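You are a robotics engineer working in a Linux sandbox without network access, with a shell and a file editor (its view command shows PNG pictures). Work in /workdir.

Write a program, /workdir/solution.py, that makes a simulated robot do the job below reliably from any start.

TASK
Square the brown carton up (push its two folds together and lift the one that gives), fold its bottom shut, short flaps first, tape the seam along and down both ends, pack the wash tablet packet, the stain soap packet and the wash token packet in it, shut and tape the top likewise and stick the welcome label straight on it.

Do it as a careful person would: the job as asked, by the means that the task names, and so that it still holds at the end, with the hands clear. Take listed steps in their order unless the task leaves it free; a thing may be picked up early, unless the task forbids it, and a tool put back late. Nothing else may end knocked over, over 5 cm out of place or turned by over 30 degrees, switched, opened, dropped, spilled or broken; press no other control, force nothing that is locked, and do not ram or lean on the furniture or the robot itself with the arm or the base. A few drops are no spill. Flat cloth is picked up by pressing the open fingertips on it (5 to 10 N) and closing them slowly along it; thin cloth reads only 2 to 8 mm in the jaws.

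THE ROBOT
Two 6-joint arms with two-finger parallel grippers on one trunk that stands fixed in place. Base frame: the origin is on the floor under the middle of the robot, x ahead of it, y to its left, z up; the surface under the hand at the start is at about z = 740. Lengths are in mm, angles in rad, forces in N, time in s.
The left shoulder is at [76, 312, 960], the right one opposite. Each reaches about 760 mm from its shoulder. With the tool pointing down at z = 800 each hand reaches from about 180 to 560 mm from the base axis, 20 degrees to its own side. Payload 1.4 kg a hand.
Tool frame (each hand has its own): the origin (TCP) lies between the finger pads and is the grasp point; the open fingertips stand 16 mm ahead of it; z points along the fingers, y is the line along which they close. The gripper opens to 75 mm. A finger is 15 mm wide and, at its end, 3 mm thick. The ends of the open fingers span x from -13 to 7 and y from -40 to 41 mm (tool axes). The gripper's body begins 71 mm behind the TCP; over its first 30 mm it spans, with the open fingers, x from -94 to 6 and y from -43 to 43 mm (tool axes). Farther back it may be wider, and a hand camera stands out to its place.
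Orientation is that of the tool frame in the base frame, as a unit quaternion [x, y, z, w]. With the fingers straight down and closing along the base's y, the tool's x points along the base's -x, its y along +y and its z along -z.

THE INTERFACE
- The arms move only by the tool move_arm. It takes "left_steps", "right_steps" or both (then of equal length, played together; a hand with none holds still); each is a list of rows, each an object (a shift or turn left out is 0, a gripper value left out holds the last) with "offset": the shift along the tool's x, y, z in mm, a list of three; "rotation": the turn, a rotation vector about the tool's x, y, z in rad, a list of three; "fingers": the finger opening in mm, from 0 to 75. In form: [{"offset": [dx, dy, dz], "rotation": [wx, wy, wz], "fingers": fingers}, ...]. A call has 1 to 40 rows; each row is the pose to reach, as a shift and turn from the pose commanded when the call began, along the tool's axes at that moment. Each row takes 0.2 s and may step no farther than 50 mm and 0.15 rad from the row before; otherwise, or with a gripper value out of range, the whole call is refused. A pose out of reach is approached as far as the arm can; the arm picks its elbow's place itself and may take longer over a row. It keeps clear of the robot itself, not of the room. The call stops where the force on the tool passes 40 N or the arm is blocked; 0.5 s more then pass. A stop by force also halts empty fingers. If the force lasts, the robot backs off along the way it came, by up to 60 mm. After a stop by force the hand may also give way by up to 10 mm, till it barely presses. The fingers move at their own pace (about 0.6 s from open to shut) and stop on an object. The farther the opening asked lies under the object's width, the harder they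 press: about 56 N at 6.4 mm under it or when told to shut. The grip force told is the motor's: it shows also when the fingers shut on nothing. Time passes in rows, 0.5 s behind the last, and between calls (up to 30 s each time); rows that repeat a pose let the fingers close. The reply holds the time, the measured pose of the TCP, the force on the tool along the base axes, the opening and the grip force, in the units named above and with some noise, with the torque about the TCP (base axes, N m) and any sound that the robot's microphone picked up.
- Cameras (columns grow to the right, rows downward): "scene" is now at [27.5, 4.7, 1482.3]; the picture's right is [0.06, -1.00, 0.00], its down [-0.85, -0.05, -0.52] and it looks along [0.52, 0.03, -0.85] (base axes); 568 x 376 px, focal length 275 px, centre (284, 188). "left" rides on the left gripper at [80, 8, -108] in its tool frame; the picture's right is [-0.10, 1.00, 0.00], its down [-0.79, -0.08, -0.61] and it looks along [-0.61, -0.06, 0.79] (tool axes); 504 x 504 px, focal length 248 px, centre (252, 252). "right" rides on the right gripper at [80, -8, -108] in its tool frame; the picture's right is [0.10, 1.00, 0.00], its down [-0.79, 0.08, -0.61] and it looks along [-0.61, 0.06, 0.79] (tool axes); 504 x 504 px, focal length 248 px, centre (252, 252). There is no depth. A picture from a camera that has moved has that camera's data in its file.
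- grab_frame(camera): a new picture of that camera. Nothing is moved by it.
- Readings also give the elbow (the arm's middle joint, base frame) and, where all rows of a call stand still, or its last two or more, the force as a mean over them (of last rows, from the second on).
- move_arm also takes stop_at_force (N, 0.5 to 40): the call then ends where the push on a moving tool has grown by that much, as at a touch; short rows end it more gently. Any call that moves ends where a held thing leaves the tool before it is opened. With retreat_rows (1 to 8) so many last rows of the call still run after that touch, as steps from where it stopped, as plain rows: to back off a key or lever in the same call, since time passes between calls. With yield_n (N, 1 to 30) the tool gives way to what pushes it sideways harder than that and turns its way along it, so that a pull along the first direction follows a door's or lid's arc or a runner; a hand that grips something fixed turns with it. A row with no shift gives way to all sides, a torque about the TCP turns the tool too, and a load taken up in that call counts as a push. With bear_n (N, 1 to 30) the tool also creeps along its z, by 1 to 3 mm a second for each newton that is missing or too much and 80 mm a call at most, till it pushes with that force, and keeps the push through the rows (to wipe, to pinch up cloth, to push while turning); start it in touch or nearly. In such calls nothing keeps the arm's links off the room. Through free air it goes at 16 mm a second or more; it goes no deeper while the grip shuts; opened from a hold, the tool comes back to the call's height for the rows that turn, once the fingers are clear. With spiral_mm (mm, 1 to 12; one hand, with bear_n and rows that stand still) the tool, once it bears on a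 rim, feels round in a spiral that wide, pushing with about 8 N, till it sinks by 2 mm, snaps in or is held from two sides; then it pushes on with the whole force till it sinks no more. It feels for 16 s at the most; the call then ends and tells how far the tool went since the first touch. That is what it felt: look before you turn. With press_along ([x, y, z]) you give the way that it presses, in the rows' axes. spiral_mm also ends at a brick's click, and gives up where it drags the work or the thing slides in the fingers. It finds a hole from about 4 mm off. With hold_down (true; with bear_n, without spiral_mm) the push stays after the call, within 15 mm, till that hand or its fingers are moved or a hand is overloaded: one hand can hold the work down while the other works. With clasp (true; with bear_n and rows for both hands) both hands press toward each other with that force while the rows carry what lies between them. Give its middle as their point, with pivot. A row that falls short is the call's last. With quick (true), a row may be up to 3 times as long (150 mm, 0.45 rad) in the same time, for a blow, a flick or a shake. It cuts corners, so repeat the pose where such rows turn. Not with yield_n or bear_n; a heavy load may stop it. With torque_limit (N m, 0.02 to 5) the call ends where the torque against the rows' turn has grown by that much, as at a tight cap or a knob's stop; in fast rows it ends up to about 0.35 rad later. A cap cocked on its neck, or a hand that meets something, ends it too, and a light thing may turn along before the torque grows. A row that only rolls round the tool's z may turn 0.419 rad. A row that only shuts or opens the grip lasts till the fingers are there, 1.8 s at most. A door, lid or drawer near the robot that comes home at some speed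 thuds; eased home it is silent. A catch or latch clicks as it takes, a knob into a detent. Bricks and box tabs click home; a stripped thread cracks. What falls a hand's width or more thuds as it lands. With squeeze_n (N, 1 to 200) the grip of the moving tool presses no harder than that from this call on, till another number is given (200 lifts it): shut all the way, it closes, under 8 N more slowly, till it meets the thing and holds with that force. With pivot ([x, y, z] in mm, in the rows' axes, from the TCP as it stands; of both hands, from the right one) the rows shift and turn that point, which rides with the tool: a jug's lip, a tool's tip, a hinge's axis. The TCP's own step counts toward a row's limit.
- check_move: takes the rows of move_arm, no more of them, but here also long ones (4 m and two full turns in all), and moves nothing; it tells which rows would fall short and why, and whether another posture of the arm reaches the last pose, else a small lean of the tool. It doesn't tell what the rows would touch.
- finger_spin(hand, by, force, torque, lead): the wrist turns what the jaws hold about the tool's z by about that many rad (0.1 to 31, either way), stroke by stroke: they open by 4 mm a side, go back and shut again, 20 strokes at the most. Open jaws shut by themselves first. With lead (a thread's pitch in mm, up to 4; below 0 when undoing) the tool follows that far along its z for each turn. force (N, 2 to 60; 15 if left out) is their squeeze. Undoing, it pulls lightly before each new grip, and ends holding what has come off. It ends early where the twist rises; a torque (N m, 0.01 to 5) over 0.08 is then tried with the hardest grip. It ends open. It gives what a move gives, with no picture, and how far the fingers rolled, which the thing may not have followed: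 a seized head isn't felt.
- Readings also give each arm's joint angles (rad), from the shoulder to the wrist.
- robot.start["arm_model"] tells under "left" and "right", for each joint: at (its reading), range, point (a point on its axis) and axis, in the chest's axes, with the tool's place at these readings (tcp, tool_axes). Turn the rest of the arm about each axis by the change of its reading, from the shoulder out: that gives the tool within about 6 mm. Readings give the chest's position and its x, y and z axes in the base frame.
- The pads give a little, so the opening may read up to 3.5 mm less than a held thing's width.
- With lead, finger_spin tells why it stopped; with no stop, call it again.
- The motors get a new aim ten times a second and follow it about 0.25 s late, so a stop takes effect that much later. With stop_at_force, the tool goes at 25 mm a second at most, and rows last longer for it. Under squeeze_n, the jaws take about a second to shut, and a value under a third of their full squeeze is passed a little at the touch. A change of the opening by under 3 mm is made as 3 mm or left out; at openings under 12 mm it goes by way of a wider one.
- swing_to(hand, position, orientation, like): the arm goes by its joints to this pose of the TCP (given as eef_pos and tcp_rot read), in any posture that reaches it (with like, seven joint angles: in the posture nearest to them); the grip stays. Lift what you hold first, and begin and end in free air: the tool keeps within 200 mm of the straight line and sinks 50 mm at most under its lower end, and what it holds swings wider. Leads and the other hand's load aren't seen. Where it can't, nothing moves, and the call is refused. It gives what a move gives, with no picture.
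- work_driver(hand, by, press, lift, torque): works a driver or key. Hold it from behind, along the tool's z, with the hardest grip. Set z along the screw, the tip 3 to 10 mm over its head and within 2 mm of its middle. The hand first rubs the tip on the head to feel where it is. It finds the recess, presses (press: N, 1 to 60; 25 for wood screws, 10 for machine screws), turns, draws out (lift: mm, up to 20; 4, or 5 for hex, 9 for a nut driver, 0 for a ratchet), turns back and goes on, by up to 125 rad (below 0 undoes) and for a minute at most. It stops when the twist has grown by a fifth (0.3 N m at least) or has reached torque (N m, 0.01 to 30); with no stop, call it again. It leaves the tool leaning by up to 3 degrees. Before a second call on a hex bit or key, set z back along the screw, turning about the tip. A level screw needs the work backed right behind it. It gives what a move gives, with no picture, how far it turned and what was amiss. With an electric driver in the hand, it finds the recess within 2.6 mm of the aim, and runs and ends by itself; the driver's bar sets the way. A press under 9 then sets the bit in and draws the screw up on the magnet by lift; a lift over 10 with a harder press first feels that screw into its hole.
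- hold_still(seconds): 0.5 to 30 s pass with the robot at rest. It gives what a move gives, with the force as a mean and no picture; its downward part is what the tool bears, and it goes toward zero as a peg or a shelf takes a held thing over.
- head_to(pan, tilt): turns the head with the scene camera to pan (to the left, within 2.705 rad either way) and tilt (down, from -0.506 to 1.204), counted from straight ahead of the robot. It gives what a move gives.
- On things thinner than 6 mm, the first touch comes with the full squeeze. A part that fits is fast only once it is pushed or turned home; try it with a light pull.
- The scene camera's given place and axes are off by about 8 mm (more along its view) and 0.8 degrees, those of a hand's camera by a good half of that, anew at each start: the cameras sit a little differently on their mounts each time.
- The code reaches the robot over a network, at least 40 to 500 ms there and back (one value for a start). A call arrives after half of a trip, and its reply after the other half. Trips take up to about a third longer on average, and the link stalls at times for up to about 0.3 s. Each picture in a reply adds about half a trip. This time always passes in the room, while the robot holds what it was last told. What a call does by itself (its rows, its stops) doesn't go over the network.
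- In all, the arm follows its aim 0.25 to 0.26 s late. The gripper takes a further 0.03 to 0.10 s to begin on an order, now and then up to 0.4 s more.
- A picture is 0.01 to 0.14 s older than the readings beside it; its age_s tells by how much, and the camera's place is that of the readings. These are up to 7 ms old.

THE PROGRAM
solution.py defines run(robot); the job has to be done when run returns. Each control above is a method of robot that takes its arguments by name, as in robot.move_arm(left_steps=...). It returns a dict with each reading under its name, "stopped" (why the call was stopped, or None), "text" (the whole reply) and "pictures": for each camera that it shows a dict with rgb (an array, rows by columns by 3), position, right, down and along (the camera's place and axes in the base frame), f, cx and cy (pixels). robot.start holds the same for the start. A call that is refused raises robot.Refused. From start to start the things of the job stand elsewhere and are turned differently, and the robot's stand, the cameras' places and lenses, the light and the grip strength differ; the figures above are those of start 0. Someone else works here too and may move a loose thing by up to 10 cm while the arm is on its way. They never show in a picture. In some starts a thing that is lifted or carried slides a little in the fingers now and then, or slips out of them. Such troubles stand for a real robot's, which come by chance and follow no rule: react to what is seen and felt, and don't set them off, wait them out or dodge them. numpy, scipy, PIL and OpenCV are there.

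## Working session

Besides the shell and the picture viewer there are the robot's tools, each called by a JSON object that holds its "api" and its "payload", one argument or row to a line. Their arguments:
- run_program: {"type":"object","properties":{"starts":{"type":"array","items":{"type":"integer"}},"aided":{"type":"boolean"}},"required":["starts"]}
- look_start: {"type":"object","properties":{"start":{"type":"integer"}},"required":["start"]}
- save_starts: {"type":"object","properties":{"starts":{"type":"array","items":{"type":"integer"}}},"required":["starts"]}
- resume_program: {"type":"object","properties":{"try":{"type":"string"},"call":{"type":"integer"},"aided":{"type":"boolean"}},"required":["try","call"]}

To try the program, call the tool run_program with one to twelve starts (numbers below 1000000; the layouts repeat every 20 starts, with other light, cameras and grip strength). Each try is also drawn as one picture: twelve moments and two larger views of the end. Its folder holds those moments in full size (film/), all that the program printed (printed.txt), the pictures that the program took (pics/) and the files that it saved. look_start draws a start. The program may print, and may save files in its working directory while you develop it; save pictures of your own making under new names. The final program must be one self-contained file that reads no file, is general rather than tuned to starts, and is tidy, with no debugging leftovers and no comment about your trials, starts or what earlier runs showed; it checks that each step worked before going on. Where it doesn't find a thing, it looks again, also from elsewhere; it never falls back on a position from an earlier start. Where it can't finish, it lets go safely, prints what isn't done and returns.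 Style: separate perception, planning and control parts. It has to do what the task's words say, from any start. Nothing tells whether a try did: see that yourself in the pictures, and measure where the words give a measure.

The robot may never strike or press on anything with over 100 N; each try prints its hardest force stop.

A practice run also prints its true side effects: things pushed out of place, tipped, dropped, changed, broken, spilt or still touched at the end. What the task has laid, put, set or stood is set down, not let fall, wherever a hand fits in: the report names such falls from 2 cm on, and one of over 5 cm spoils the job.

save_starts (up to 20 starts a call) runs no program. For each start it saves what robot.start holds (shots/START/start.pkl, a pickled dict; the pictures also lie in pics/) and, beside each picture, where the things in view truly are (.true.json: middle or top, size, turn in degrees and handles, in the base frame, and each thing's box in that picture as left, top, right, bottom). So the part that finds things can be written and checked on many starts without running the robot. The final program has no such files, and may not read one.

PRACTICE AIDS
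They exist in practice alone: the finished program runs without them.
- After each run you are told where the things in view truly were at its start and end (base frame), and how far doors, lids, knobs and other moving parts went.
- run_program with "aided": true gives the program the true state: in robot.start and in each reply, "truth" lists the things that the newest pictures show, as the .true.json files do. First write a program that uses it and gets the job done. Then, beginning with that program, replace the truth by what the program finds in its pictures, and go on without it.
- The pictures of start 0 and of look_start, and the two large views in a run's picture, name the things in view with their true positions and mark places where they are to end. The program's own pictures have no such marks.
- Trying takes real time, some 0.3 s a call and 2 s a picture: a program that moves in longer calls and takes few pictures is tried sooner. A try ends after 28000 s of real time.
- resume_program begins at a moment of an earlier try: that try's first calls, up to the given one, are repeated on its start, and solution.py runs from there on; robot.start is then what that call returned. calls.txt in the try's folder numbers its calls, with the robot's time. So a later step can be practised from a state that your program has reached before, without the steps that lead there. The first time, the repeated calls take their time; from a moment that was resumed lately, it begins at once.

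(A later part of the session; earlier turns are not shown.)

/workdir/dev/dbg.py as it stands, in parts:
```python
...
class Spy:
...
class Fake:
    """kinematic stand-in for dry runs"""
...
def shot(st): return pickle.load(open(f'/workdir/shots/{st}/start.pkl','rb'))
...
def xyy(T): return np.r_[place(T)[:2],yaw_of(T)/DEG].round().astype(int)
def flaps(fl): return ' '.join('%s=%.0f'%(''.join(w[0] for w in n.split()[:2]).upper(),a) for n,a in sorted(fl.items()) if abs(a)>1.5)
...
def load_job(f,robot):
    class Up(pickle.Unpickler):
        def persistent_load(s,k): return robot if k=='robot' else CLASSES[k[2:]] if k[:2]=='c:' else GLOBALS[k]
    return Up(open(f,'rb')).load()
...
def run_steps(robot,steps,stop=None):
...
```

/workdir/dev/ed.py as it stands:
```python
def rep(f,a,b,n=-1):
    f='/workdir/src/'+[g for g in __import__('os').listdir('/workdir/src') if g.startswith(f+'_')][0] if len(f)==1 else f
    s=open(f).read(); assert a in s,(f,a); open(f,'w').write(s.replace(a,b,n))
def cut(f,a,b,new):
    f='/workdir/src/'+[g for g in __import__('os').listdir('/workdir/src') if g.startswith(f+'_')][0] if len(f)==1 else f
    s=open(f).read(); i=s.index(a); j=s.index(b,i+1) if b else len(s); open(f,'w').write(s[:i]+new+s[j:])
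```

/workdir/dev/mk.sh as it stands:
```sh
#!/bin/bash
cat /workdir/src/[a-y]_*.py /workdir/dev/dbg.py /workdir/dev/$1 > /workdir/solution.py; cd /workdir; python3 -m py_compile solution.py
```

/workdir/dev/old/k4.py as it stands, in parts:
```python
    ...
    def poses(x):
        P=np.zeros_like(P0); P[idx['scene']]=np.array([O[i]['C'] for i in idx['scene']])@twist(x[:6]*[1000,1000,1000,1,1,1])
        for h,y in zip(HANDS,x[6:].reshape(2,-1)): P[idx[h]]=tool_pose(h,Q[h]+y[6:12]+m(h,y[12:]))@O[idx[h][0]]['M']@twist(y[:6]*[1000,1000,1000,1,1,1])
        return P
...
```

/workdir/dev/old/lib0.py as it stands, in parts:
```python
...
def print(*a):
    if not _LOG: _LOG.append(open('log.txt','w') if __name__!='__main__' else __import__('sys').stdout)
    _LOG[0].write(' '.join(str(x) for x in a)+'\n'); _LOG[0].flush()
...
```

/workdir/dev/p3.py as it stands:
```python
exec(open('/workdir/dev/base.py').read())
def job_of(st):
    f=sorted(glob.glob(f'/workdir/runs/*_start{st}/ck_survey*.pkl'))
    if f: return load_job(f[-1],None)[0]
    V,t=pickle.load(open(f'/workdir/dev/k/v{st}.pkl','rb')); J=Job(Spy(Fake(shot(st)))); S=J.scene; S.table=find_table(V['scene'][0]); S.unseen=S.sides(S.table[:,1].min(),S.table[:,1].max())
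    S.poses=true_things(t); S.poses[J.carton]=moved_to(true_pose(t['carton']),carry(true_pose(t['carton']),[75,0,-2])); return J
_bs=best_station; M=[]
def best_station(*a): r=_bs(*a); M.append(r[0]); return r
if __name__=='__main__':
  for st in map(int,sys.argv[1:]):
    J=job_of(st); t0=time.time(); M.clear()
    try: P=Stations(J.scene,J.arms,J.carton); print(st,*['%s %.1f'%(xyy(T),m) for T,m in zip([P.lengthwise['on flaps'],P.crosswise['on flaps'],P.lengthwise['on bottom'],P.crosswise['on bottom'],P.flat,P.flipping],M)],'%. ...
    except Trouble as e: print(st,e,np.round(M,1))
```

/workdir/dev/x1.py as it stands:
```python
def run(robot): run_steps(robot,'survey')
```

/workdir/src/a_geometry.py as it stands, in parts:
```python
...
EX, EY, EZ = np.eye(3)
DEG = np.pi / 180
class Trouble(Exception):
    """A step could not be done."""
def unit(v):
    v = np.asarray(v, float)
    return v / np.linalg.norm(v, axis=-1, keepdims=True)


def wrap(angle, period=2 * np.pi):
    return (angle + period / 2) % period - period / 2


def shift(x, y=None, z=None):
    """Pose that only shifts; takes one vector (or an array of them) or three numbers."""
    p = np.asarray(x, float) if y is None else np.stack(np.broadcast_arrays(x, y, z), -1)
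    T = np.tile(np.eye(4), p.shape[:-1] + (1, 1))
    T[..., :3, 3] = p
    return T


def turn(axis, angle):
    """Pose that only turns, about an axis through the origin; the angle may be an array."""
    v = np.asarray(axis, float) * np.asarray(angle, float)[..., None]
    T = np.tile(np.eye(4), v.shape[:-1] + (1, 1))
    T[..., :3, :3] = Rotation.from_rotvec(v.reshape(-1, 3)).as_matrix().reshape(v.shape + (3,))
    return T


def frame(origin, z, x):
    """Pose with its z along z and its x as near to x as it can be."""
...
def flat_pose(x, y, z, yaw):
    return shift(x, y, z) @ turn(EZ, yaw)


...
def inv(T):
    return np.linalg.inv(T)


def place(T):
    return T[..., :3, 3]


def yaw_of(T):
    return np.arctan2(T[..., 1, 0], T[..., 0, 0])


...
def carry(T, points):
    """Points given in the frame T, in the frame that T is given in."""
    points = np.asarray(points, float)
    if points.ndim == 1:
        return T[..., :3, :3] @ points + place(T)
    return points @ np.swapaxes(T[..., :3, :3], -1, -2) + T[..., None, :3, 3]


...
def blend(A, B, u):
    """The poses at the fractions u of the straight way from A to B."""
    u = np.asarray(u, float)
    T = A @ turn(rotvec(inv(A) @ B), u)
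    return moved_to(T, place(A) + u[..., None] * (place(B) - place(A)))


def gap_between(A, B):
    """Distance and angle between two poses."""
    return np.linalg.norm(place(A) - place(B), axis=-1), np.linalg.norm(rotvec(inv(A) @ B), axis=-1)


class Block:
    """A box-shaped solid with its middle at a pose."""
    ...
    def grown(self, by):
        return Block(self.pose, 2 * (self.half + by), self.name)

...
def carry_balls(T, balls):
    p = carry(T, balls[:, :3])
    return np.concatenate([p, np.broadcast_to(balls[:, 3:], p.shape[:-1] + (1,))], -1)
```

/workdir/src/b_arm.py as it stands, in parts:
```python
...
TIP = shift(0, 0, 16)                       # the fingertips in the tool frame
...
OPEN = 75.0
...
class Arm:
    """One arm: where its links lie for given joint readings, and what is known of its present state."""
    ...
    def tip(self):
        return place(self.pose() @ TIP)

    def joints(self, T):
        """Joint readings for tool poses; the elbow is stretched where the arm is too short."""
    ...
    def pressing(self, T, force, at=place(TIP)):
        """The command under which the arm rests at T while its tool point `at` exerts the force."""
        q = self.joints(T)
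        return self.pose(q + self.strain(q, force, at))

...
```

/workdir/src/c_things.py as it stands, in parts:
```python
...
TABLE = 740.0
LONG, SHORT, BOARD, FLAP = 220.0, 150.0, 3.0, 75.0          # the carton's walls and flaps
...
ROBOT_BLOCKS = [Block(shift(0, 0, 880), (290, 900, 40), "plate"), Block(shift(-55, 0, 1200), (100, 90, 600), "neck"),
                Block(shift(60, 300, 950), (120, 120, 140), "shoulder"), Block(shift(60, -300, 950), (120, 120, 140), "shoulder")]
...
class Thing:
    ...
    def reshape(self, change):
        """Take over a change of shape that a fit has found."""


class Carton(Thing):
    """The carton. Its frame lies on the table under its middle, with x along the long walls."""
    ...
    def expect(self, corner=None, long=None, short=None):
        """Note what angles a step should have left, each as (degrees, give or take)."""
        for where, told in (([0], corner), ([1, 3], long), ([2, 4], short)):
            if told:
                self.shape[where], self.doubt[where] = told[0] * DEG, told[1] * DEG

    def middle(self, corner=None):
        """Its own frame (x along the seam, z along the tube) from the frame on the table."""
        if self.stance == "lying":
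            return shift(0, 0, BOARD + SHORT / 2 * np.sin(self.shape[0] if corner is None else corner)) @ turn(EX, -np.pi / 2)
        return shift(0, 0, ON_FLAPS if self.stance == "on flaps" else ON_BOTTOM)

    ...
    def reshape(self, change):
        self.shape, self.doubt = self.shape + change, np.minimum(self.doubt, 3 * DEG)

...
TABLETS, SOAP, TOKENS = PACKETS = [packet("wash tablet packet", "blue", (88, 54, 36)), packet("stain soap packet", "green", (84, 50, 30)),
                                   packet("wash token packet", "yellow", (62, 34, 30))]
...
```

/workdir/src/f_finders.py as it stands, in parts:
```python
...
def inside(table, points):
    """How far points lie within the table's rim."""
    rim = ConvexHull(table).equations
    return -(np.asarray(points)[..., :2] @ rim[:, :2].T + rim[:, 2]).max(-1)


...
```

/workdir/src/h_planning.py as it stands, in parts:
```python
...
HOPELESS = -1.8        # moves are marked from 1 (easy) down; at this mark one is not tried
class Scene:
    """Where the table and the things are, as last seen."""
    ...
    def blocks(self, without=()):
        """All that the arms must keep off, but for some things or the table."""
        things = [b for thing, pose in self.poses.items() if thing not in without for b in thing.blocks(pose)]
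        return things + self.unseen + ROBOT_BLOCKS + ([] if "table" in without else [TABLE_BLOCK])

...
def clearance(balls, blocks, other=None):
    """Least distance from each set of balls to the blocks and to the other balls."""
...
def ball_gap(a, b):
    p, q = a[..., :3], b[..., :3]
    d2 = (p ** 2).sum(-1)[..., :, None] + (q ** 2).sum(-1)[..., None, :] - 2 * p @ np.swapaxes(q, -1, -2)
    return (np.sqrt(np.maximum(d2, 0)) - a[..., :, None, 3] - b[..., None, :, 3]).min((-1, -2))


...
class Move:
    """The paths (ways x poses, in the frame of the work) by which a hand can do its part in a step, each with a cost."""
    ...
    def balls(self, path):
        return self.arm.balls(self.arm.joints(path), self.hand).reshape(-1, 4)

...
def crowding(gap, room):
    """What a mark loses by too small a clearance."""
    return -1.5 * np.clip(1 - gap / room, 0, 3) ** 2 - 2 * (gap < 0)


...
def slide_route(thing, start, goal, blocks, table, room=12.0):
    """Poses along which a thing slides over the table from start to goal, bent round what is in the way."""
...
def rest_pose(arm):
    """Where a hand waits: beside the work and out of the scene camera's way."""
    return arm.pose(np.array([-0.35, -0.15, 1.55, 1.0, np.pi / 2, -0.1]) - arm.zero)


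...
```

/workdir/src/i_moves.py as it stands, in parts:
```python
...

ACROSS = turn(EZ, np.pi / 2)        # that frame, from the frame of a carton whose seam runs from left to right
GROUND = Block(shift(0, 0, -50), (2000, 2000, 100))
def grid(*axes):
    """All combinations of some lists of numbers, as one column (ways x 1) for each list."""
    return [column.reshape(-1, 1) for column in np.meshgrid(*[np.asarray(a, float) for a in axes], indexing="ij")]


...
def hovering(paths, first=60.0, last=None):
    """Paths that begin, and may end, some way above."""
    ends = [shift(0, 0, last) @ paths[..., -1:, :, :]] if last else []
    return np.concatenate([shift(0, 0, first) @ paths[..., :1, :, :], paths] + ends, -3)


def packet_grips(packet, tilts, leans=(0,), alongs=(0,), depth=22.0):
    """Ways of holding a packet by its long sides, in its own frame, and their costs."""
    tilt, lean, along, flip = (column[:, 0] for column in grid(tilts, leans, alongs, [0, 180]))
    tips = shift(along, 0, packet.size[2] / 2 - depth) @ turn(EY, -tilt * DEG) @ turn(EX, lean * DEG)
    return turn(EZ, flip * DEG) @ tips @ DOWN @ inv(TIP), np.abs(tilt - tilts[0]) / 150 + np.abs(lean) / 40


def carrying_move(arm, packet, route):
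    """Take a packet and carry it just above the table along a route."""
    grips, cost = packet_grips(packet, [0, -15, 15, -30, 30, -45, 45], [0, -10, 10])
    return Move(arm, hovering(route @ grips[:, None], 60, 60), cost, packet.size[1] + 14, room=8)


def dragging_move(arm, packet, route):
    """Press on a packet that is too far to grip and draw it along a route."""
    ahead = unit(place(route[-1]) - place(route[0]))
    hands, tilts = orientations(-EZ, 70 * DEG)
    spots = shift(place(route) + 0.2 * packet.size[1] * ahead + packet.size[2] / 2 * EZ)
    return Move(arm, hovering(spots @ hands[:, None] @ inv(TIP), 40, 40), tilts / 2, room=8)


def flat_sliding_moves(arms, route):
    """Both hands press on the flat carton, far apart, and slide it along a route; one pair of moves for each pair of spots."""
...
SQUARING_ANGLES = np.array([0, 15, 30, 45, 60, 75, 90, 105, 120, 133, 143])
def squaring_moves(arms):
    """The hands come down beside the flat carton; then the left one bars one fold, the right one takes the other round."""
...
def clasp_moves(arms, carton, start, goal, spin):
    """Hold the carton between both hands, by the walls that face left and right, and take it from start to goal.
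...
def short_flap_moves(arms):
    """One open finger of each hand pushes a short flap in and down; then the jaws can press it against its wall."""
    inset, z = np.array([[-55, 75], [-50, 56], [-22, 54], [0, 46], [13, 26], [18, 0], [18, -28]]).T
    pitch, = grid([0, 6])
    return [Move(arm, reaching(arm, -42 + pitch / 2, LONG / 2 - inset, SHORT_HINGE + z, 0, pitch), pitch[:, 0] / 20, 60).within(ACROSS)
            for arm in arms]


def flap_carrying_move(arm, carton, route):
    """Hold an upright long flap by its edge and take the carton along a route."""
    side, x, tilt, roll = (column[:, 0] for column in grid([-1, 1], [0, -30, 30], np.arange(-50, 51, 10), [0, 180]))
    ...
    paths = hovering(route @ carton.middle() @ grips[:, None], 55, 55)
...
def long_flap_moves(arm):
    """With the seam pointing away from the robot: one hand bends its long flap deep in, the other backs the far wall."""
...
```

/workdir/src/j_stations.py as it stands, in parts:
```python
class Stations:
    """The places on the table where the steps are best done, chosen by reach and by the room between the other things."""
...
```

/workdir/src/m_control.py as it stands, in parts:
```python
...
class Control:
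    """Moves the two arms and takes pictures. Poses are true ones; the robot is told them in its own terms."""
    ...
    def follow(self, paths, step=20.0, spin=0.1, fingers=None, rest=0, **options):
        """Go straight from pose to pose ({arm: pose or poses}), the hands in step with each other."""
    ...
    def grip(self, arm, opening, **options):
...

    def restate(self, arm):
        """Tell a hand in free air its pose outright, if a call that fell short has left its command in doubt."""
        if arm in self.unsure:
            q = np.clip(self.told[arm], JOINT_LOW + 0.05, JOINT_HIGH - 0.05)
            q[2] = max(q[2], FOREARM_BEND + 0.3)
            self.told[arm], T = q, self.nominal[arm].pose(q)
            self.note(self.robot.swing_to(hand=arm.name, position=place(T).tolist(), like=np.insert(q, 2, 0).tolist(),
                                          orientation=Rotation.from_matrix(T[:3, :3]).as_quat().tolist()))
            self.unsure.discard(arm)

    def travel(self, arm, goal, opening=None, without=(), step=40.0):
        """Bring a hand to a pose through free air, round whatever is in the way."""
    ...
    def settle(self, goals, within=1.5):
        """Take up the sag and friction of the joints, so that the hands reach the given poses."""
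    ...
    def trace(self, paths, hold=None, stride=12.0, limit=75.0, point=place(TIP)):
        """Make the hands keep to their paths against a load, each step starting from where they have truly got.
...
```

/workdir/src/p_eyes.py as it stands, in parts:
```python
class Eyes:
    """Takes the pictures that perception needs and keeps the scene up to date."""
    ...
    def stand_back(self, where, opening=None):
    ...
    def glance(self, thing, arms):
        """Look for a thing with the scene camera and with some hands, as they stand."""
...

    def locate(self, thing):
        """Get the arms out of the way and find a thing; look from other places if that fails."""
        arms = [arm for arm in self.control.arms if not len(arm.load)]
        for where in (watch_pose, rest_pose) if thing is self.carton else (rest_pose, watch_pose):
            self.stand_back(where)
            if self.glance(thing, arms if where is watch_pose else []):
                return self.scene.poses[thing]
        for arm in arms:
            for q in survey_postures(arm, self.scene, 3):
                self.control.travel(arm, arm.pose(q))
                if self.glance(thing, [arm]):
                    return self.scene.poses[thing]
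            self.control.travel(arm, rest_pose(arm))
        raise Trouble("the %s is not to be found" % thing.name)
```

```bash
cd /workdir/dev; timeout 500 python3 p3.py 5 6 7 8 9 2>&1 | tail; cd /workdir/runs; for r in 041 042; do echo == $r; sed -n '/^def run/,$p' $r*/solution.py; done; grep -E "roller|BOX" 043*/log.txt | cut -c1-130 | head -30
```

```text
5 [386  15 -22] 0.9 [326   0 -90] 0.3 [422  30 -37] 0.2 [410  30 -90] 1.0 [290  75 -90] 0.8 [362  75   0] 0.7 13s
6 [386  15 -22] 0.9 [326   0 -90] 0.3 [446  75 -30] 0.6 [398  60 -90] 0.9 [302 120 -90] 0.8 [422  90  10] 0.6 19s
7 [386  15 -22] 0.9 [326   0 -90] 0.3 [458 105 -22] 0.7 [398  60 -90] 0.9 [326 -75 -90] 1.0 [386  15   0] 0.8 8s
8 [434  15 -22] 0.8 [374   0 -90] 0.2 [458 105 -22] 0.7 [398  60 -90] 0.9 [398 -15 -90] 0.9 [434  15   0] 0.8 4s
9 [386  15 -22] 0.9 [326   0 -90] 0.3 [458 105 -22] 0.7 [398  60 -90] 0.9 [326 -75 -90] 1.0 [386  15   0] 0.8 8s
== 041
def run(robot):
    A=begin(robot); box=STATE['box']; grip=STATE['grip']; true_scene(A)
    lane=facing(box,np.pi)@shift(0,0,LONG_HINGE+1.5)
    hold=lambda z,F=0:pressing('left',moved_to(lane@turn(EY,20*DEG)@turn(EZ,np.pi)@DOWN,carry(lane,[80,0,z]))@inv(TIP),[0,0,-F])
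    A.travel('left',hold(75),70); A.settle({'left':hold(75)}); A.picture('left')
    A.follow({'left':hold(35)},8); true_box(A,None)
    A.follow({'left':hold(15,8)},6,fingers={'left':(70,50)}); true_box(A,None)
    A.follow({'left':hold(0,12)},6); true_box(A,'left')
    for i in range(2): A.follow({'left':A.corrected('left',hold(-1),.7)},4); true_box(A,None)
    A.scene.things['carton']=carton_blocks(box,upper=(90*DEG,90*DEG))
    T=gun_tool(lane,-160,30,90,grip); A.travel('right',T,step=25); A.settle({'right':T}); log('want',place(T@inv(grip))); show_tape(A,'left'); show_tape(A,'scene')
    save(A,lane=lane)
if __name__=='__main__': dry(run,'040*/save_173.pkl',8,(0,22))
== 042
def run(robot):
    A=begin(robot); grip=STATE['grip']; lane=shift(3,8,4)@STATE['lane']
    def go(K,step=6):
        A.follow({'right':[gun_tool(lane,s,z,p,grip,Fs,Fz) for s,z,p,Fs,Fz in K]},step)
        log('roller',carry(inv(lane)@A.pose('right')@inv(grip),ROLLER)); true_box(A,None)
    T=gun_tool(lane,-150,-50,95,grip); A.follow({'right':T},10); A.settle({'right':T}); grip0=grip
    sag=joints_for('right',A.aim['right'])-joints_for('right',T); log('sag',sag/DEG)
    def go(K,step=6):
        P=np.array([gun_tool(lane,s,z,p,grip,Fs,Fz) for s,z,p,Fs,Fz in K]); A.follow({'right':tool_pose('right',joints_for('right',P)+sag)},step)
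        log('roller',carry(inv(lane)@A.pose('right')@inv(grip),ROLLER)); true_box(A,None)
    go([(-127,-50,95,0,0)]); go([(-127,-50,95,4,0)]); show_tape(A,'scene')
    go([(-127,-25,95,4,2)]); show_tape(A)
    go([(-127,0,95,4,2)]); show_tape(A)
    go([(-123,10,90,3,-1),(-113,14,80,2,-4)]); show_tape(A,'left')
    go([(-80,14,75,2,-6)]); show_tape(A,'left')
    go([(-50,14,75,2,-6)]); show_tape(A,'left'); show_tape(A,'scene')
    save(A,sag=sag)
if __name__=='__main__': dry(run,'041*/save_187.pkl',8,(50,22))
roller [-140.6    0.9  -48.5] phi 95 cmd -140 -50 95 0 0
BOX [394.8  19.6 866.4] yaw 178.8 Z [  -0.    0. -100.] W 87 BB=90 FB=85 RB=91 
roller [-128.5    1.   -46. ] phi 94 cmd -127 -50 95 0 0
BOX [394.8  19.6 866.4] yaw 178.8 Z [  -0.    0. -100.] W 87 BB=90 FB=85 RB=91 
roller [-125.1    1.4  -46. ] phi 95 cmd -127 -50 95 3 0
BOX [394.8  19.3 866.3] yaw 178.7 Z [  -0.    0. -100.] W 87 BB=90 FB=85 RB=91 
roller [-125.2   -0.3  -12.4] phi 94 cmd -127 -20 95 3 2
BOX [394.8  19.3 866.3] yaw 178.7 Z [  -0.    0. -100.] W 87 BB=90 FB=85 RB=91 
roller [-119.3    2.1   19.1] phi 95 cmd -127 5 95 2 2
BOX [394.8  19.3 866.3] yaw 178.7 Z [  -0.    0. -100.] W 87 BB=90 FB=85 RB=91 
roller [-112.1    0.2   31.1] phi 91 cmd -124 18 90 1 2
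BOX [394.8  19.2 866.3] yaw 178.7 Z [  -0.    0. -100.] W 87 BB=90 FB=85 RB=91 
roller [-75.8   1.5  24.2] phi 89 cmd -105 20 85 2 1
BOX [394.8  19.2 866.3] yaw 178.7 Z [  -0.    0. -100.] W 87 BB=90 FB=85 RB=91 
roller [-65.7   2.1  15.9] phi 84 cmd -95 14 80 2 -3
BOX [394.8  18.3 866.4] yaw 178.7 Z [  -0.    0. -100.] W 87 BB=90 FB=90 RB=91 
roller [-30.2   3.1  15.2] phi 86 cmd -70 14 80 3 -5
BOX [394.7  17.7 866.3] yaw 178.6 Z [  -0.    0. -100.] W 87 BB=90 FB=90 FT=-1 RB=91 
roller [-1.4  2.4 15. ] phi 86 cmd -40 14 80 3 -5
BOX [394.8  17.7 866.3] yaw 178.7 Z [  -0.    0. -100.] W 87 BB=90 FB=90 FT=-1 RB=91 
BOX [394.8  17.7 866.4] yaw 178.7 Z [  -0.    0. -100.] W 87 BB=90 FB=90 FT=-1 RB=91 
BOX [394.8  17.7 866.4] yaw 178.7 Z [  -0.    0. -100.] W 87 BB=90 FB=90 FT=-1 RB=91 
roller [-1.3  4.  15.2] phi 86 cmd 0 14 75 3 -6
BOX [394.8  17.7 866.4] yaw 178.7 Z [  -0.    0. -100.] W 87 BB=90 FB=90 FT=-1 RB=91 
```

```bash
cd /workdir/dev; cat > ../src/r_job.py <<'E'
# ======================================================================================================================
# The job
# ======================================================================================================================

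HERE = np.eye(4)


class Worker:
    """What all steps share: the scene, the arms, the eyes, and ways of getting hands to a thing."""

    def __init__(self, robot):
        self.scene, self.carton = Scene(), Carton()
        self.control = Control(robot, self.scene)
        self.eyes = Eyes(self.control, self.carton)
        self.left, self.right = self.arms = self.control.arms
        self.stations = None

    def survey(self):
        self.eyes.survey()

    def plan(self):
        self.stations = Stations(self.scene, self.arms, self.carton)

    def around(self, *things):
        """The blocks to keep off while working on some things."""
        return self.scene.blocks(things + ("table",))

    def ways(self, moves, work, *things):
        return {move.arm: move.path(work, self.around(*things)) for move in moves}

    def mark(self, moves, work, *things):
        return min(move.best(work, self.around(*things), None, HOPELESS)[0] for move in moves)

    def go_to_start(self, paths, opening):
        """Bring hands to where their paths begin; a hand that is in the way goes to rest first."""
        control = self.control
        for arm, path in paths.items():
            needed = arm.balls(arm.joints(path if arm.other not in paths else path[:1])).reshape(-1, 4)
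            if ball_gap(needed, arm.other.balls()) < 40:
                control.travel(arm.other, rest_pose(arm.other))
            control.travel(arm, path[0], opening)

    def approach(self, thing, plan, opening=0.0):
        """Go to the start of the paths that plan(pose of the thing) gives, and see that the thing is still there."""
        for _ in range(4):
            pose = self.scene.poses[thing]
            paths = plan(pose)
            self.go_to_start(paths, opening)
            if not self.eyes.glance(thing, paths):
                self.eyes.locate(thing)
            elif np.less(gap_between(pose, self.scene.poses[thing]), (10, 0.09)).all():
                return {arm: self.scene.poses[thing] @ inv(pose) @ path for arm, path in paths.items()}
        raise Trouble("the %s does not stay where it is seen" % thing.name)


def part(paths, which):
    return {arm: path[which] for arm, path in paths.items()}


def dragging(arm, path, load):
    """Commands that press the fingertips down along a path and overcome the friction of what they drag."""
    ahead = unit(np.gradient(place(path @ TIP), axis=0) + 1e-6)
    return np.r_[arm.pressing(path[:1], -load * EZ), arm.pressing(path, load * (0.5 * ahead - EZ))]
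E
cat > ../src/s_packets.py <<'E'
class PacketWork(Worker):
    """Moving the packets out of the way, and into the carton."""

    def clear_packets(self):
        for packet in sorted(PACKETS, key=lambda packet: self.scene.poses[packet][0, 3]):
            self.park(packet, self.stations.taken)

    def park(self, packet, taken):
        """See to it that a packet lies where the left hand can take it from above, and off the places that are taken."""
        for _ in range(5):
            spot = parking_spot(self.left, packet, self.scene, taken)
            if spot is None:
                return
            route = slide_route(packet, self.scene.poses[packet], spot, self.around(packet, self.carton), self.scene.table, 20)
            if self.mark([carrying_move(self.left, packet, route)], HERE, packet) > -1:
                self.carry_low(packet, spot)
            else:
                self.drag_packet(packet, spot)
            self.eyes.confirm(packet, [self.left])
        raise Trouble("the %s cannot be got out of the way" % packet.name)

    def take_packet(self, packet, grip):
        arm, control = self.left, self.control
        control.follow({arm: grip}, 10)
        control.settle({arm: grip})
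        if not -7 < control.grip(arm, 0, squeeze_n=PACKET_SQUEEZE) - packet.size[1] < 5:
            raise Trouble("the %s was missed" % packet.name)

    def carry_low(self, packet, spot):
        arm, control = self.left, self.control

        def plan(pose):
            route = slide_route(packet, pose, spot, self.around(packet, self.carton), self.scene.table, 20)
            return self.ways([carrying_move(arm, packet, route)], HERE, packet)

        path = self.approach(packet, plan, OPEN)[arm]
        self.take_packet(packet, path[1])
        control.follow({arm: shift(0, 0, 16) @ path[1:-1]}, 15)
        control.follow({arm: arm.pressing(path[-2], -EZ)}, 6)
        control.grip(arm, packet.size[1] + 18)
        control.follow({arm: path[-1]})
        self.scene.poses[packet] = spot

    def drag_packet(self, packet, spot):
        arm, control = self.left, self.control

        def plan(pose):
            way = (place(spot) - place(pose))[:2]
            goal = shift(*way * min(1, 130 / np.linalg.norm(way)), 0) @ pose
            route = slide_route(packet, pose, goal, self.around(packet, self.carton), self.scene.table, 20)
            return self.ways([dragging_move(arm, packet, route)], HERE, packet)

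        path = self.approach(packet, plan)[arm]
        control.follow({arm: path[1]}, 10)
        control.follow({arm: dragging(arm, path[1:-1], 4)}, 10)
        control.lift([arm])
        self.scene.poses[packet] = shift(place(path[-2]) - place(path[1])) @ self.scene.poses[packet]
E
cat > ../src/t_carton.py <<'E'
class CartonWork(Worker):
    """Squaring, turning and folding the carton."""

    def slide_flat(self):
        """Slide the flat carton to where both hands can get at its folds."""
        carton, goal = self.carton, self.stations.flat

        def plan(pose):
            route = slide_route(carton, pose, goal, self.around(carton), self.scene.table)
            route = route[:max(3, np.searchsorted(np.maximum.accumulate(gap_between(pose, route)[1]), 50 * DEG))]
            moves = max(flat_sliding_moves(self.arms, route), key=lambda pair: self.mark(pair, HERE, carton))
            return self.ways(moves, HERE, carton)

        for _ in range(6):
            pose = self.scene.poses[carton]
            if np.less(gap_between(pose, goal), (45, 0.2)).all() and self.mark(squaring_moves(self.arms), pose, carton) > 0:
                return
            paths = self.approach(carton, plan)
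            self.control.follow(part(paths, 1), 10)
            self.control.follow({arm: dragging(arm, path[1:-1], 6) for arm, path in paths.items()}, 10)
            self.control.lift(self.arms)
            self.scene.poses[carton] = ridden(self.scene.poses[carton], paths, 1, -2)
            self.eyes.confirm(carton, self.arms)

    def square_up(self):
        """Push the two folds together, lift the one that gives, and take it far enough over that the tube stays open."""
        carton, control, (left, right) = self.carton, self.control, self.arms
        paths = self.approach(carton, lambda pose: self.ways(squaring_moves(self.arms), pose, carton))
        pose = self.scene.poses[carton]
        outward, hinge = pose[:3, 0], carry(pose, [(LONG - SHORT) / 2, 0, 0])
        control.follow(part(paths, 1), 10)
        control.follow({arm: arm.pressing(path[1], -3 * EZ) for arm, path in paths.items()}, 6)
        paths = {arm: shift(0, 0, arm.tip()[2] - TABLE) @ path for arm, path in paths.items()}

        def push(k, force, rise=0.0):
            slope = min(SQUARING_ANGLES[k], 90) * DEG / 2.5
            return {left: left.pressing(paths[left][2 + k], force * outward - 2 * EZ),
                    right: right.pressing(shift(0, 0, rise) @ paths[right][2 + k], -force * (np.cos(slope) * outward + np.sin(slope) * EZ))}

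        def radius():
            return np.hypot((right.tip() - hinge) @ outward, right.tip()[2] - TABLE)

        control.settle({right: shift(0, 0, 7.5) @ paths[right][1]})
        sag = place(control.aim(right))[2] - place(right.pose())[2]
        for force, rise in ((0, 0), (6, 0), (9, 10), (13, 14)):
            control.follow(push(0, force, 3.5 + sag + rise), 12)
        for k, force in enumerate([12, 7, 5] + [4] * (len(SQUARING_ANGLES) - 4), 1):
            control.follow(push(k, force), 8)
            if k < 6 and radius() < SHORT - 22:
                break
        for back in range(k - 1, 4, -1):
            control.follow(push(back, 0), 12)
        control.follow({arm: shift(-arm.side * 35 * outward + 25 * EZ) @ arm.pose() for arm in self.arms}, 10)
        self.scene.poses[carton] = pose @ shift(-SHORT / 2, 0, 0) if k >= 6 else pose
        carton.expect(corner=(82, 10) if k >= 6 else (10, 10))
        self.eyes.locate(carton)

    def clasp(self, goal, spin):
        """Take the carton between both hands to a place, spinning it about the line between them."""
        carton, control = self.carton, self.control
        paths = self.approach(carton, lambda pose: self.ways(clasp_moves(self.arms, carton, pose, goal, spin)[0], HERE, carton))

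        def squeezing(which, force):
            return {arm: arm.pressing(path[which], force * unit(place(paths[arm.other][which] @ TIP) - place(path[which] @ TIP)) + 0.1 * force * EZ)
                    for arm, path in paths.items()}

        control.follow(part(paths, 1), 15)
        control.settle(part(paths, 1), 3)
        control.follow(part(paths, 2), 8)
        control.follow(squeezing(2, CLASP_FORCE), 4)
        control.follow(squeezing(np.s_[3:-3], CLASP_FORCE), 12, 0.08)
        control.follow(squeezing(-3, CLASP_FORCE), 5)
        control.follow(part(paths, np.s_[-3:-1]), 6)
        control.follow(part(paths, -1), 15)
        self.scene.poses[carton] = goal

    def stand_up(self):
        """Tip the open tube so that its bottom flaps point up."""
        self.clasp(self.stations.crosswise["on flaps"], np.pi / 2)
        self.carton.stance = "on flaps"
        self.carton.expect(corner=(92, 6), long=(0, 4), short=(0, 4))
        self.eyes.locate(self.carton)

    def turn_by_flap(self, goal):
        """Take the carton to a place by one of its upright long flaps."""
        carton, control = self.carton, self.control

        def plan(pose):
            aim = goal @ turn(EZ, wrap(yaw_of(goal) - yaw_of(pose), np.pi) + yaw_of(pose) - yaw_of(goal))
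            route = slide_route(carton, pose, aim, self.around(carton), self.scene.table)
            moves = [flap_carrying_move(arm, carton, route) for arm in self.arms]
            return self.ways([max(moves, key=lambda move: self.mark([move], HERE, carton))], HERE, carton)

        (arm, path), = self.approach(carton, plan, 50).items()
        control.follow({arm: path[1]}, 12)
        control.settle({arm: path[1]})
        control.grip(arm, 0, squeeze_n=200)
        control.follow({arm: shift(0, 0, 3) @ path[1:-1]}, 12, 0.08)
        control.settle({arm: path[-2]})
        control.grip(arm, 50)
        control.follow({arm: path[-1]})
        self.scene.poses[carton] = path[-2] @ inv(path[1]) @ self.scene.poses[carton]
        self.eyes.locate(carton)

    def fold_short_flaps(self):
        """Fold both short flaps in and pinch them against their walls, so that they spring back no higher than level."""
        carton, control = self.carton, self.control
        paths = self.approach(carton, lambda pose: self.ways(short_flap_moves(self.arms), facing_right(pose) @ carton.middle(), carton), 60)
        left_way = facing_right(self.scene.poses[carton])[:3, 0] * -1

        def deep(inset, up=0.0):
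            return {arm: shift(arm.side * (18 - inset) * left_way + up * EZ) @ path[-1] for arm, path in paths.items()}

        control.follow(part(paths, 1), 10)
        control.settle(part(paths, 1), 3)
        control.follow(part(paths, np.s_[2:]), 6)
        control.follow(deep(10), 2, fingers=dict.fromkeys(self.arms, (60, 35)), squeeze_n=15)
        control.follow(deep(3), 2, fingers=dict.fromkeys(self.arms, (35, 16)), rest=2)
        control.follow(deep(2), 2, fingers=dict.fromkeys(self.arms, 11), rest=3)
        control.follow(deep(15), 4, fingers=dict.fromkeys(self.arms, (11, 55)), squeeze_n=200)
        control.follow(deep(15, 70), 8)
        control.follow(deep(15, 125), 15)
        carton.expect(corner=(89, 3), long=(0, 4), short=(90, 12))
        self.eyes.locate(carton)

    def fold_long_flap(self, arm):
        """Bend the long flap on a hand's side deep in; it springs back about half way."""
        carton, control = self.carton, self.control
        paths = self.approach(carton, lambda pose: self.ways(long_flap_moves(arm), facing_ahead(pose) @ carton.middle(), carton))
        push, back = paths[arm], paths[arm.other]
        outward = arm.side * facing_ahead(self.scene.poses[carton])[:3, 1]
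        control.follow({arm: push[1], arm.other: blend(back[0], back[1], 0.9)}, 10)
        control.trace({arm: push[1:]}, {arm.other: back[1]})
        control.follow({arm: shift(0, 0, 4) @ push[-1], arm.other: back[0]}, 8)
        control.follow({arm: [shift(y * outward + z * EZ) @ push[-1] for y, z in ((3, 25), (21, 55), (48, 85))]}, 10)
        flap = 1 if outward @ self.scene.poses[carton][:3, 1] > 0 else 3
        carton.shape[flap], carton.doubt[flap] = 48 * DEG, 10 * DEG
        self.eyes.confirm(carton, self.arms)


def facing_ahead(pose):
    """Of the carton's two like poses, the one whose x points away from the robot."""
    return pose if pose[0, 0] > 0 else pose @ turn(EZ, np.pi)


def facing_right(pose):
    return pose if pose[1, 0] < 0 else pose @ turn(EZ, np.pi)


def ridden(pose, paths, first, last):
    """Where a thing gets to that lies under the fingertips of both hands while they go along their paths."""
    def line(k):
        a, b = (place(path[k] @ TIP) for path in paths.values())
        return frame((a + b) / 2, EZ, b - a)
    return line(last) @ inv(line(first)) @ pose
E
cat > ../src/w_run.py <<'E'
class Job(PacketWork, CartonWork):
    pass
E
python3 - <<'E'
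from ed import *
rep('i','''ACROSS = turn(EZ''','''PACKET_SQUEEZE, CLASP_FORCE = 14.0, 5.0
ACROSS = turn(EZ''')
open('../src/j_stations.py','a').write('''def parking_spot(arm, packet, scene, taken):
    """The nearest place where a packet is out of the way and easy to take from above; None if it lies at such a place."""
    now = scene.poses[packet]
    x, y, yaw = (column[:, 0] for column in grid(np.arange(200, 560, 20), np.arange(140, 600, 20), np.arange(-75, 91, 15)))
    spots = flat_pose(x, y, packet.level, yaw_of(now) + yaw * DEG)
    spots = np.r_[now[None], spots[inside(scene.table, place(spots)) > 65]]
    hull, others = Block(np.eye(4), packet.size).balls(50), scene.blocks([packet, "table"])
    taken = taken[taken[:, 2] - taken[:, 3] < TABLE + 90]
    gaps = np.concatenate([clearance(carry_balls(some, hull), others, taken) for some in np.array_split(spots, 1 + len(spots) // 50)])
    distance, angle = gap_between(now, spots)
    cost = -crowding(gaps, 35) + 0.45 * (distance > 0) + distance / 700 + angle / 5
    grips, grip_cost = packet_grips(packet, [0])
    mark, best = best_station(spots, cost, [Move(arm, hovering(grips[:, None], 110), grip_cost, OPEN, room=12)], others)
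    if mark <= HOPELESS:
        raise Trouble("there is no place for the %s" % packet.name)
    return spots[best] if best else None


''')
rep('m','''    def restate(''','''    def lift(self, arms, by=50.0):
        """Stop pressing and go straight up."""
        self.follow({arm: shift(0, 0, np.array([6, by])) @ arm.pose() for arm in arms}, 12)

    def restate(''')
rep('p','''    def locate(''','''    def confirm(self, thing, arms):
        """Look again at a thing that has just been handled."""
        if not self.glance(thing, arms):
            self.locate(thing)

    def locate(''')
E
for f in r_job s_packets t_carton w_run; do printf '\n\n' >> ../src/$f.py; done
cat > p4.py <<'E'
exec(open('/workdir/dev/p3.py').read().split("if __name__")[0])
def dry_job(st):
    J=job_of(st); C=J.control; s=shot(st); R=Spy(Fake(s)); C.robot=R
    for a in J.arms: R._r.P[a.name]=C.nominal[a].pose(C.told[a])
    J.eyes.update=lambda *a:True; C.view=lambda a=None:None
    return J
if __name__=='__main__':
  for st in map(int,sys.argv[2:]):
    J=dry_job(st); print('==',st); J.eyes.stand_back(rest_pose,OPEN)
    for name in sys.argv[1].split():
        f,*a=name.split(':')[0].split(','); t0=time.time(); job=J
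        try: getattr(J,f)(*map(eval,a))
        except Trouble as e: print('  FAIL',name,e); break
        if time.time()-t0>8: print('  ',name,'%.0fs'%(time.time()-t0))
        if name=='clear_packets': print('  ',*[xyy(J.scene.poses[p]) for p in PACKETS])
    print('   calls',CALLS[0]); CALLS[0]=0
E
cat > steps.txt <<'E'
plan clear_packets slide_flat square_up stand_up fold_short_flaps turn_by_flap,job.stations.lengthwise[job.carton.stance] fold_long_flap,job.left fold_long_flap,job.right
E
timeout 550 python3 p4.py "$(cat steps.txt)" 12 8 0 3 2>&1 | tail -50
```

```text
== 12
   plan 9s
  FAIL clear_packets the wash token packet was missed
   calls 5
== 8
  FAIL clear_packets the wash tablet packet was missed
   calls 7
== 0
  FAIL clear_packets the stain soap packet was missed
   calls 7
== 3
   plan 18s
  FAIL clear_packets the wash token packet was missed
   calls 7
```

```bash
cd /workdir/dev; python3 - <<'E'
from ed import *
rep('p4.py','    return J\n','''    J.take_packet=lambda p,g:C.follow({J.left:g}); Arm.pressing=lambda s,T,f,at=None:T
    return J
''')
E
timeout 550 python3 p4.py "$(cat steps.txt)" 12 8 0 3 2>&1 | tail -50
```

```text
== 12
   clear_packets 27s
   [460 440  88] [339 421 143] [240 340 117]
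   !! margin right -0.06 [0.65, 0.27, 1.32, 1.6, 1.55, 0.68] fold_short_flaps 1730
   calls 107
== 8
   clear_packets 18s
   [460 420 -31] [348 355  94] [380 500 -36]
   calls 113
== 0
   clear_packets 19s
   [ 520  240 -107] [320 380 -80] [520 380 -64]
   calls 121
== 3
   plan 18s
   clear_packets 39s
   [520 320  78] [540 440 -86] [ 280  500 -158]
  FAIL stand_up the left hand has no posture for the step
   calls 62
```

```bash
cd /workdir/dev; ls ../runs/056_start12/; tail -3 ../runs/056_start12/calls.txt; cat > go.sh <<'E'
#!/bin/bash
# go.sh [stop step]: build with steps.txt
cd /workdir/dev; echo "def run(robot): run_steps(robot,'survey $(cat steps.txt | tr '\n' ' ')','$1')" > x1.py; cat extra.py x1.py > x0.py; ./mk.sh x0.py
E
touch extra.py; chmod +x go.sh; ./go.sh stand_up
```

```text
calls.txt
ck_survey_49.pkl
film
film.png
log.txt
pics
printed.txt
solution.py
47 76.8 s grab_frame
48 81.5 s move_arm
49 92.1 s hold_still
```

{"api": "resume_program", "payload": {
  "try": "056_start12",
  "call": 49,
  "aided": true
}}

```text
start 12: the program ran to its end; ended at 112 s after 6 calls; force stops 0; side effects: none; picture: runs/057_start12/film.png
truly, at the start (base frame, mm): brown carton middle [425.0, 180.0, 742.0], turned -101.0 degrees; wash tablet packet middle [461.0, 400.0, 758.0], turned -92.0 degrees; brown carton inside top [381.0, 189.0, 818.0], turned -101.0 degrees; stain soap packet middle [345.0, 424.0, 755.0], turned 143.0 degrees; wash token packet middle [207.0, 299.0, 755.0], turned 116.0 degrees; welcome label middle [547.0, -224.0, 815.0], turned -82.0 degrees; brown carton back bottom flap middle [308.0, 50.0, 751.0], turned to 0.0 degrees (shut 90.0, open 0.0); brown carton left bottom flap middle [348.0, 231.0,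 748.0], turned to 0.0 degrees (shut 90.0, open 0.0); brown carton back wall middle [395.0, 33.0, 751.0], turned to 178.0 degrees (shut 90.0, open 0.0); brown carton front bottom flap middle [338.0, 197.0, 742.0], turned to 0.0 degrees (shut 90.0, open 0.0); brown carton left wall middle [432.0, 214.0, 748.0], turned to 2.0 degrees (shut 90.0, open 0.0); brown carton back top flap middle [482.0, 15.0, 751.0], turned to 0.0 degrees (shut 90.0, open 0.0); brown carton left top flap middle [515.0, 197.0, 748.0], turned to 0.0 degrees (shut 90.0, open 0.0); brown carton front top flap middle [512.0, 162.0, 742.0], turned to 0.0 degrees (shut 90.0, open 0.0); leaflet middle [676.0, 176.0, 873.0], turned -105.0 degrees
truly, at the end (base frame, mm): brown carton middle [425.0, 180.0, 742.0], turned -101.0 degrees; wash tablet packet middle [461.0, 400.0, 758.0], turned -92.0 degrees; brown carton inside top [381.0, 189.0, 818.0], turned -101.0 degrees; stain soap packet middle [345.0, 424.0, 755.0], turned 143.0 degrees; wash token packet middle [207.0, 299.0, 755.0], turned 116.0 degrees; welcome label middle [547.0, -224.0, 815.0], turned -82.0 degrees; brown carton left bottom flap middle [348.0, 231.0, 748.0], turned to 0.0 degrees (shut 90.0, open 0.0); brown carton front bottom flap middle [338.0, 197.0, 742.0], turned to 0.0 degrees (shut 90.0, open 0.0); brown carton left wall middle [432.0, 214.0, 748.0], turned to 2.0 degrees (shut 90.0, open 0.0); brown carton back bottom flap middle [308.0, 50.0, 751.0], turned to 0.0 degrees (shut 90.0, open 0.0); brown carton left top flap middle [515.0, 197.0, 748.0], turned to 0.0 degrees (shut 90.0, open 0.0); brown carton back wall middle [395.0, 33.0, 751.0], turned to 178.0 degrees (shut 90.0, open 0.0); brown carton front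 top flap middle [512.0, 162.0, 742.0], turned to 0.0 degrees (shut 90.0, open 0.0); brown carton back top flap middle [482.0, 15.0, 751.0], turned to 0.0 degrees (shut 90.0, open 0.0); red tape gun middle [428.0, -401.0, 769.0], turned 7.0 degrees
truly, parts that move: brown carton back bottom flap turns from 90 (shut) to 0 (open) degrees: 0 at the start, 0 to 0 on the way, 0 at the end; brown carton left bottom flap turns from 90 (shut) to 0 (open) degrees: 0 at the start, 0 to 0 on the way, 0 at the end; brown carton back wall turns from 90 (shut) to 0 (open) degrees: 178 at the start, 178 to 178 on the way, 178 at the end; brown carton front bottom flap turns from 90 (shut) to 0 (open) degrees: 0 at the start, 0 to 0 on the way, 0 at the end; brown carton left wall turns from 90 (shut) to 0 (open) degrees: 2 at the start, 2 to 2 on the way, 2 at the end; brown carton back top flap turns from 90 (shut) to 0 (open) degrees: 0 at the start, 0 to 0 on the way, 0 at the end; brown carton left top flap turns from 90 (shut) to 0 (open) degrees: 0 at the start, 0 to 0 on the way, 0 at the end; brown carton front top flap turns from 90 (shut) to 0 (open) degrees: 0 at the start, 0 to 0 on the way, 0 at the end
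```

```bash
cd /workdir/runs/057_start12; cat log.txt | cut -c1-220
```

```text
RESUMED /workdir/runs/056_start12/ck_survey_49.pkl
STEP plan
CK plan 50
   cpu 8
STEP clear_packets
   #51 t109 l [210 298 812] lag [ 7 -1  4] F [1 0 1] w 75.0 m0.51 left hand out of reach, approached as far as the arm can
   HALT left hand out of reach, approached as far as the arm can row 14 (row 14: the arm would meet the robot's body; short by 9.0 mm and 0.052 rad)
   #53 t111 l [209 298 813] lag [ 6 -1  5] F [0 0 0] w 75.0 m0.51 left hand out of reach, approached as far as the arm can
   HALT left hand out of reach, approached as far as the arm can row 1 (row 1: the arm would meet the robot's body; short by 8.0 mm and 0.052 rad)
   #55 t112 l [209 298 813] lag [ 6 -1  5] F [0 0 0] w 75.0 m0.52 left hand out of reach, approached as far as the arm can
   HALT left hand out of reach, approached as far as the arm can row 1 (row 1: the arm would meet the robot's body; short by 9.0 mm and 0.052 rad)
FAIL clear_packets   File "solution.py", line 1532, in approach
    self.go_to_start(paths, opening)
    ~~~~~~~~~~~~~~~~^^^^^^^^^^^^^^^^
  File "solution.py", line 1525, in go_to_start
    control.travel(arm, path[0], opening)
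    ~~~~~~~~~~~~~~^^^^^^^^^^^^^^^^^^^^^^^
  File "solution.py", line 1364, in travel
    raise Trouble("the %s arm was stopped on its way: %s" % (arm.name, self.halted))
<run_path>.Trouble: the left arm was stopped on its way: left hand out of reach, approached as far as the arm can
```

```bash
cd /workdir/dev; cat > t.py <<'E'
exec(open('/workdir/dev/p4.py').read().split("if __name__=='__main__':\n  for st in map(int,sys.argv[2:])")[0])
J=load_job(glob.glob('/workdir/runs/057_start12/ck_plan*')[0],None)[0]; a=J.left; P=TOKENS
spot=parking_spot(a,P,J.scene,J.stations.taken); pose=J.scene.poses[P]
route=slide_route(P, pose, spot, J.around(P, J.carton), J.scene.table, 20); m=carrying_move(a,P,route); print(m.best(HERE,J.around(P)))
p=m.path(HERE,J.around(P)); print(p[0].round(2), a.joints(p[0])/DEG)
B=a.balls(a.joints(p[0]))
for b in ROBOT_BLOCKS:
    d=b.distance(B[:,:3])-B[:,3]; print(b.name,d.min(),B[d.argmin()])
E
python3 t.py
```

```text
(np.float64(0.9), np.int64(7))
[[ -0.4   0.9  -0.1 204.9]
 [  0.9   0.5   0.2 295. ]
 [  0.3   0.   -1.  823.5]
 [  0.    0.    0.    1. ]] [ 25.1   0.  147.3  40.3  97.7 -39.4]
plate -2.0060014482650104 [143.  259.1 865.8   0. ]
neck 223.32418780688016 [  91.2  285.8 1220.1   36. ]
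shoulder 26.976045674033386 [162.9 247.2 877.1  16. ]
shoulder 415.345667602986 [194.7 184.3 858.3  16. ]
```

View /workdir/runs/057_start12/film.png

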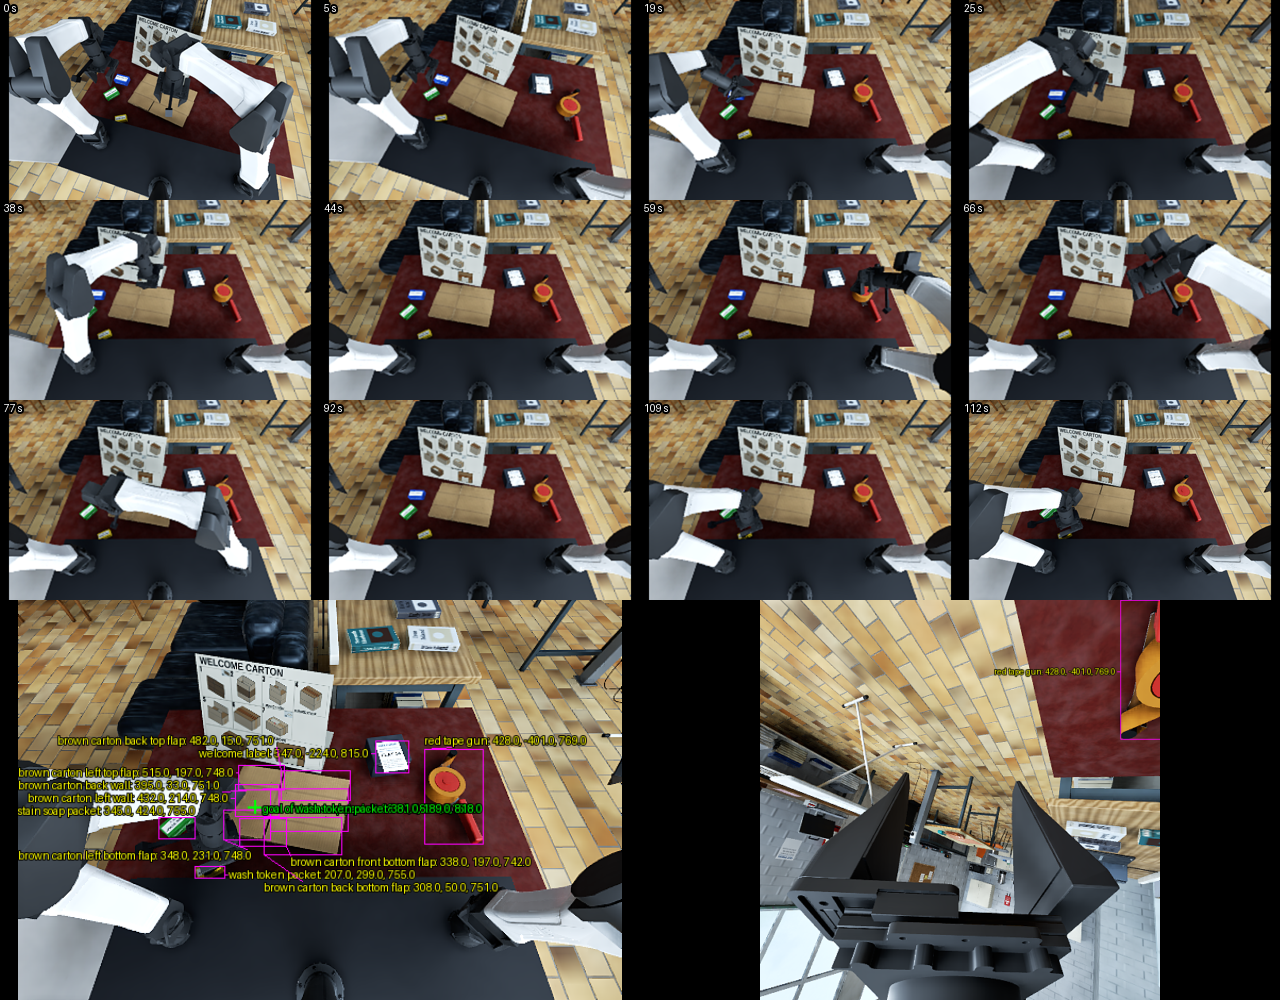

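```bash
cd /workdir/dev; python3 - <<'E'
from ed import *
rep('h','''things + self.unseen + ROBOT_BLOCKS + (''','''things + self.unseen + [b.grown(6) for b in ROBOT_BLOCKS] + (''')
rep('i','''def carrying_move(''','''def packet_opening(packet):
    return min(OPEN, packet.size[1] + 22)


def carrying_move(''')
rep('i','''cost, packet.size[1] + 14, room=8)''','''cost, packet_opening(packet), room=10)''')
rep('j','''grip_cost, OPEN, room=12)''','''grip_cost, packet_opening(packet), room=12)''')
rep('s','''self.approach(packet, plan, OPEN)''','''self.approach(packet, plan, packet_opening(packet))''')
rep('s','''control.grip(arm, packet.size[1] + 18)''','''control.grip(arm, packet_opening(packet))''')
E
./go.sh stand_up
```

```text
(no output)
```

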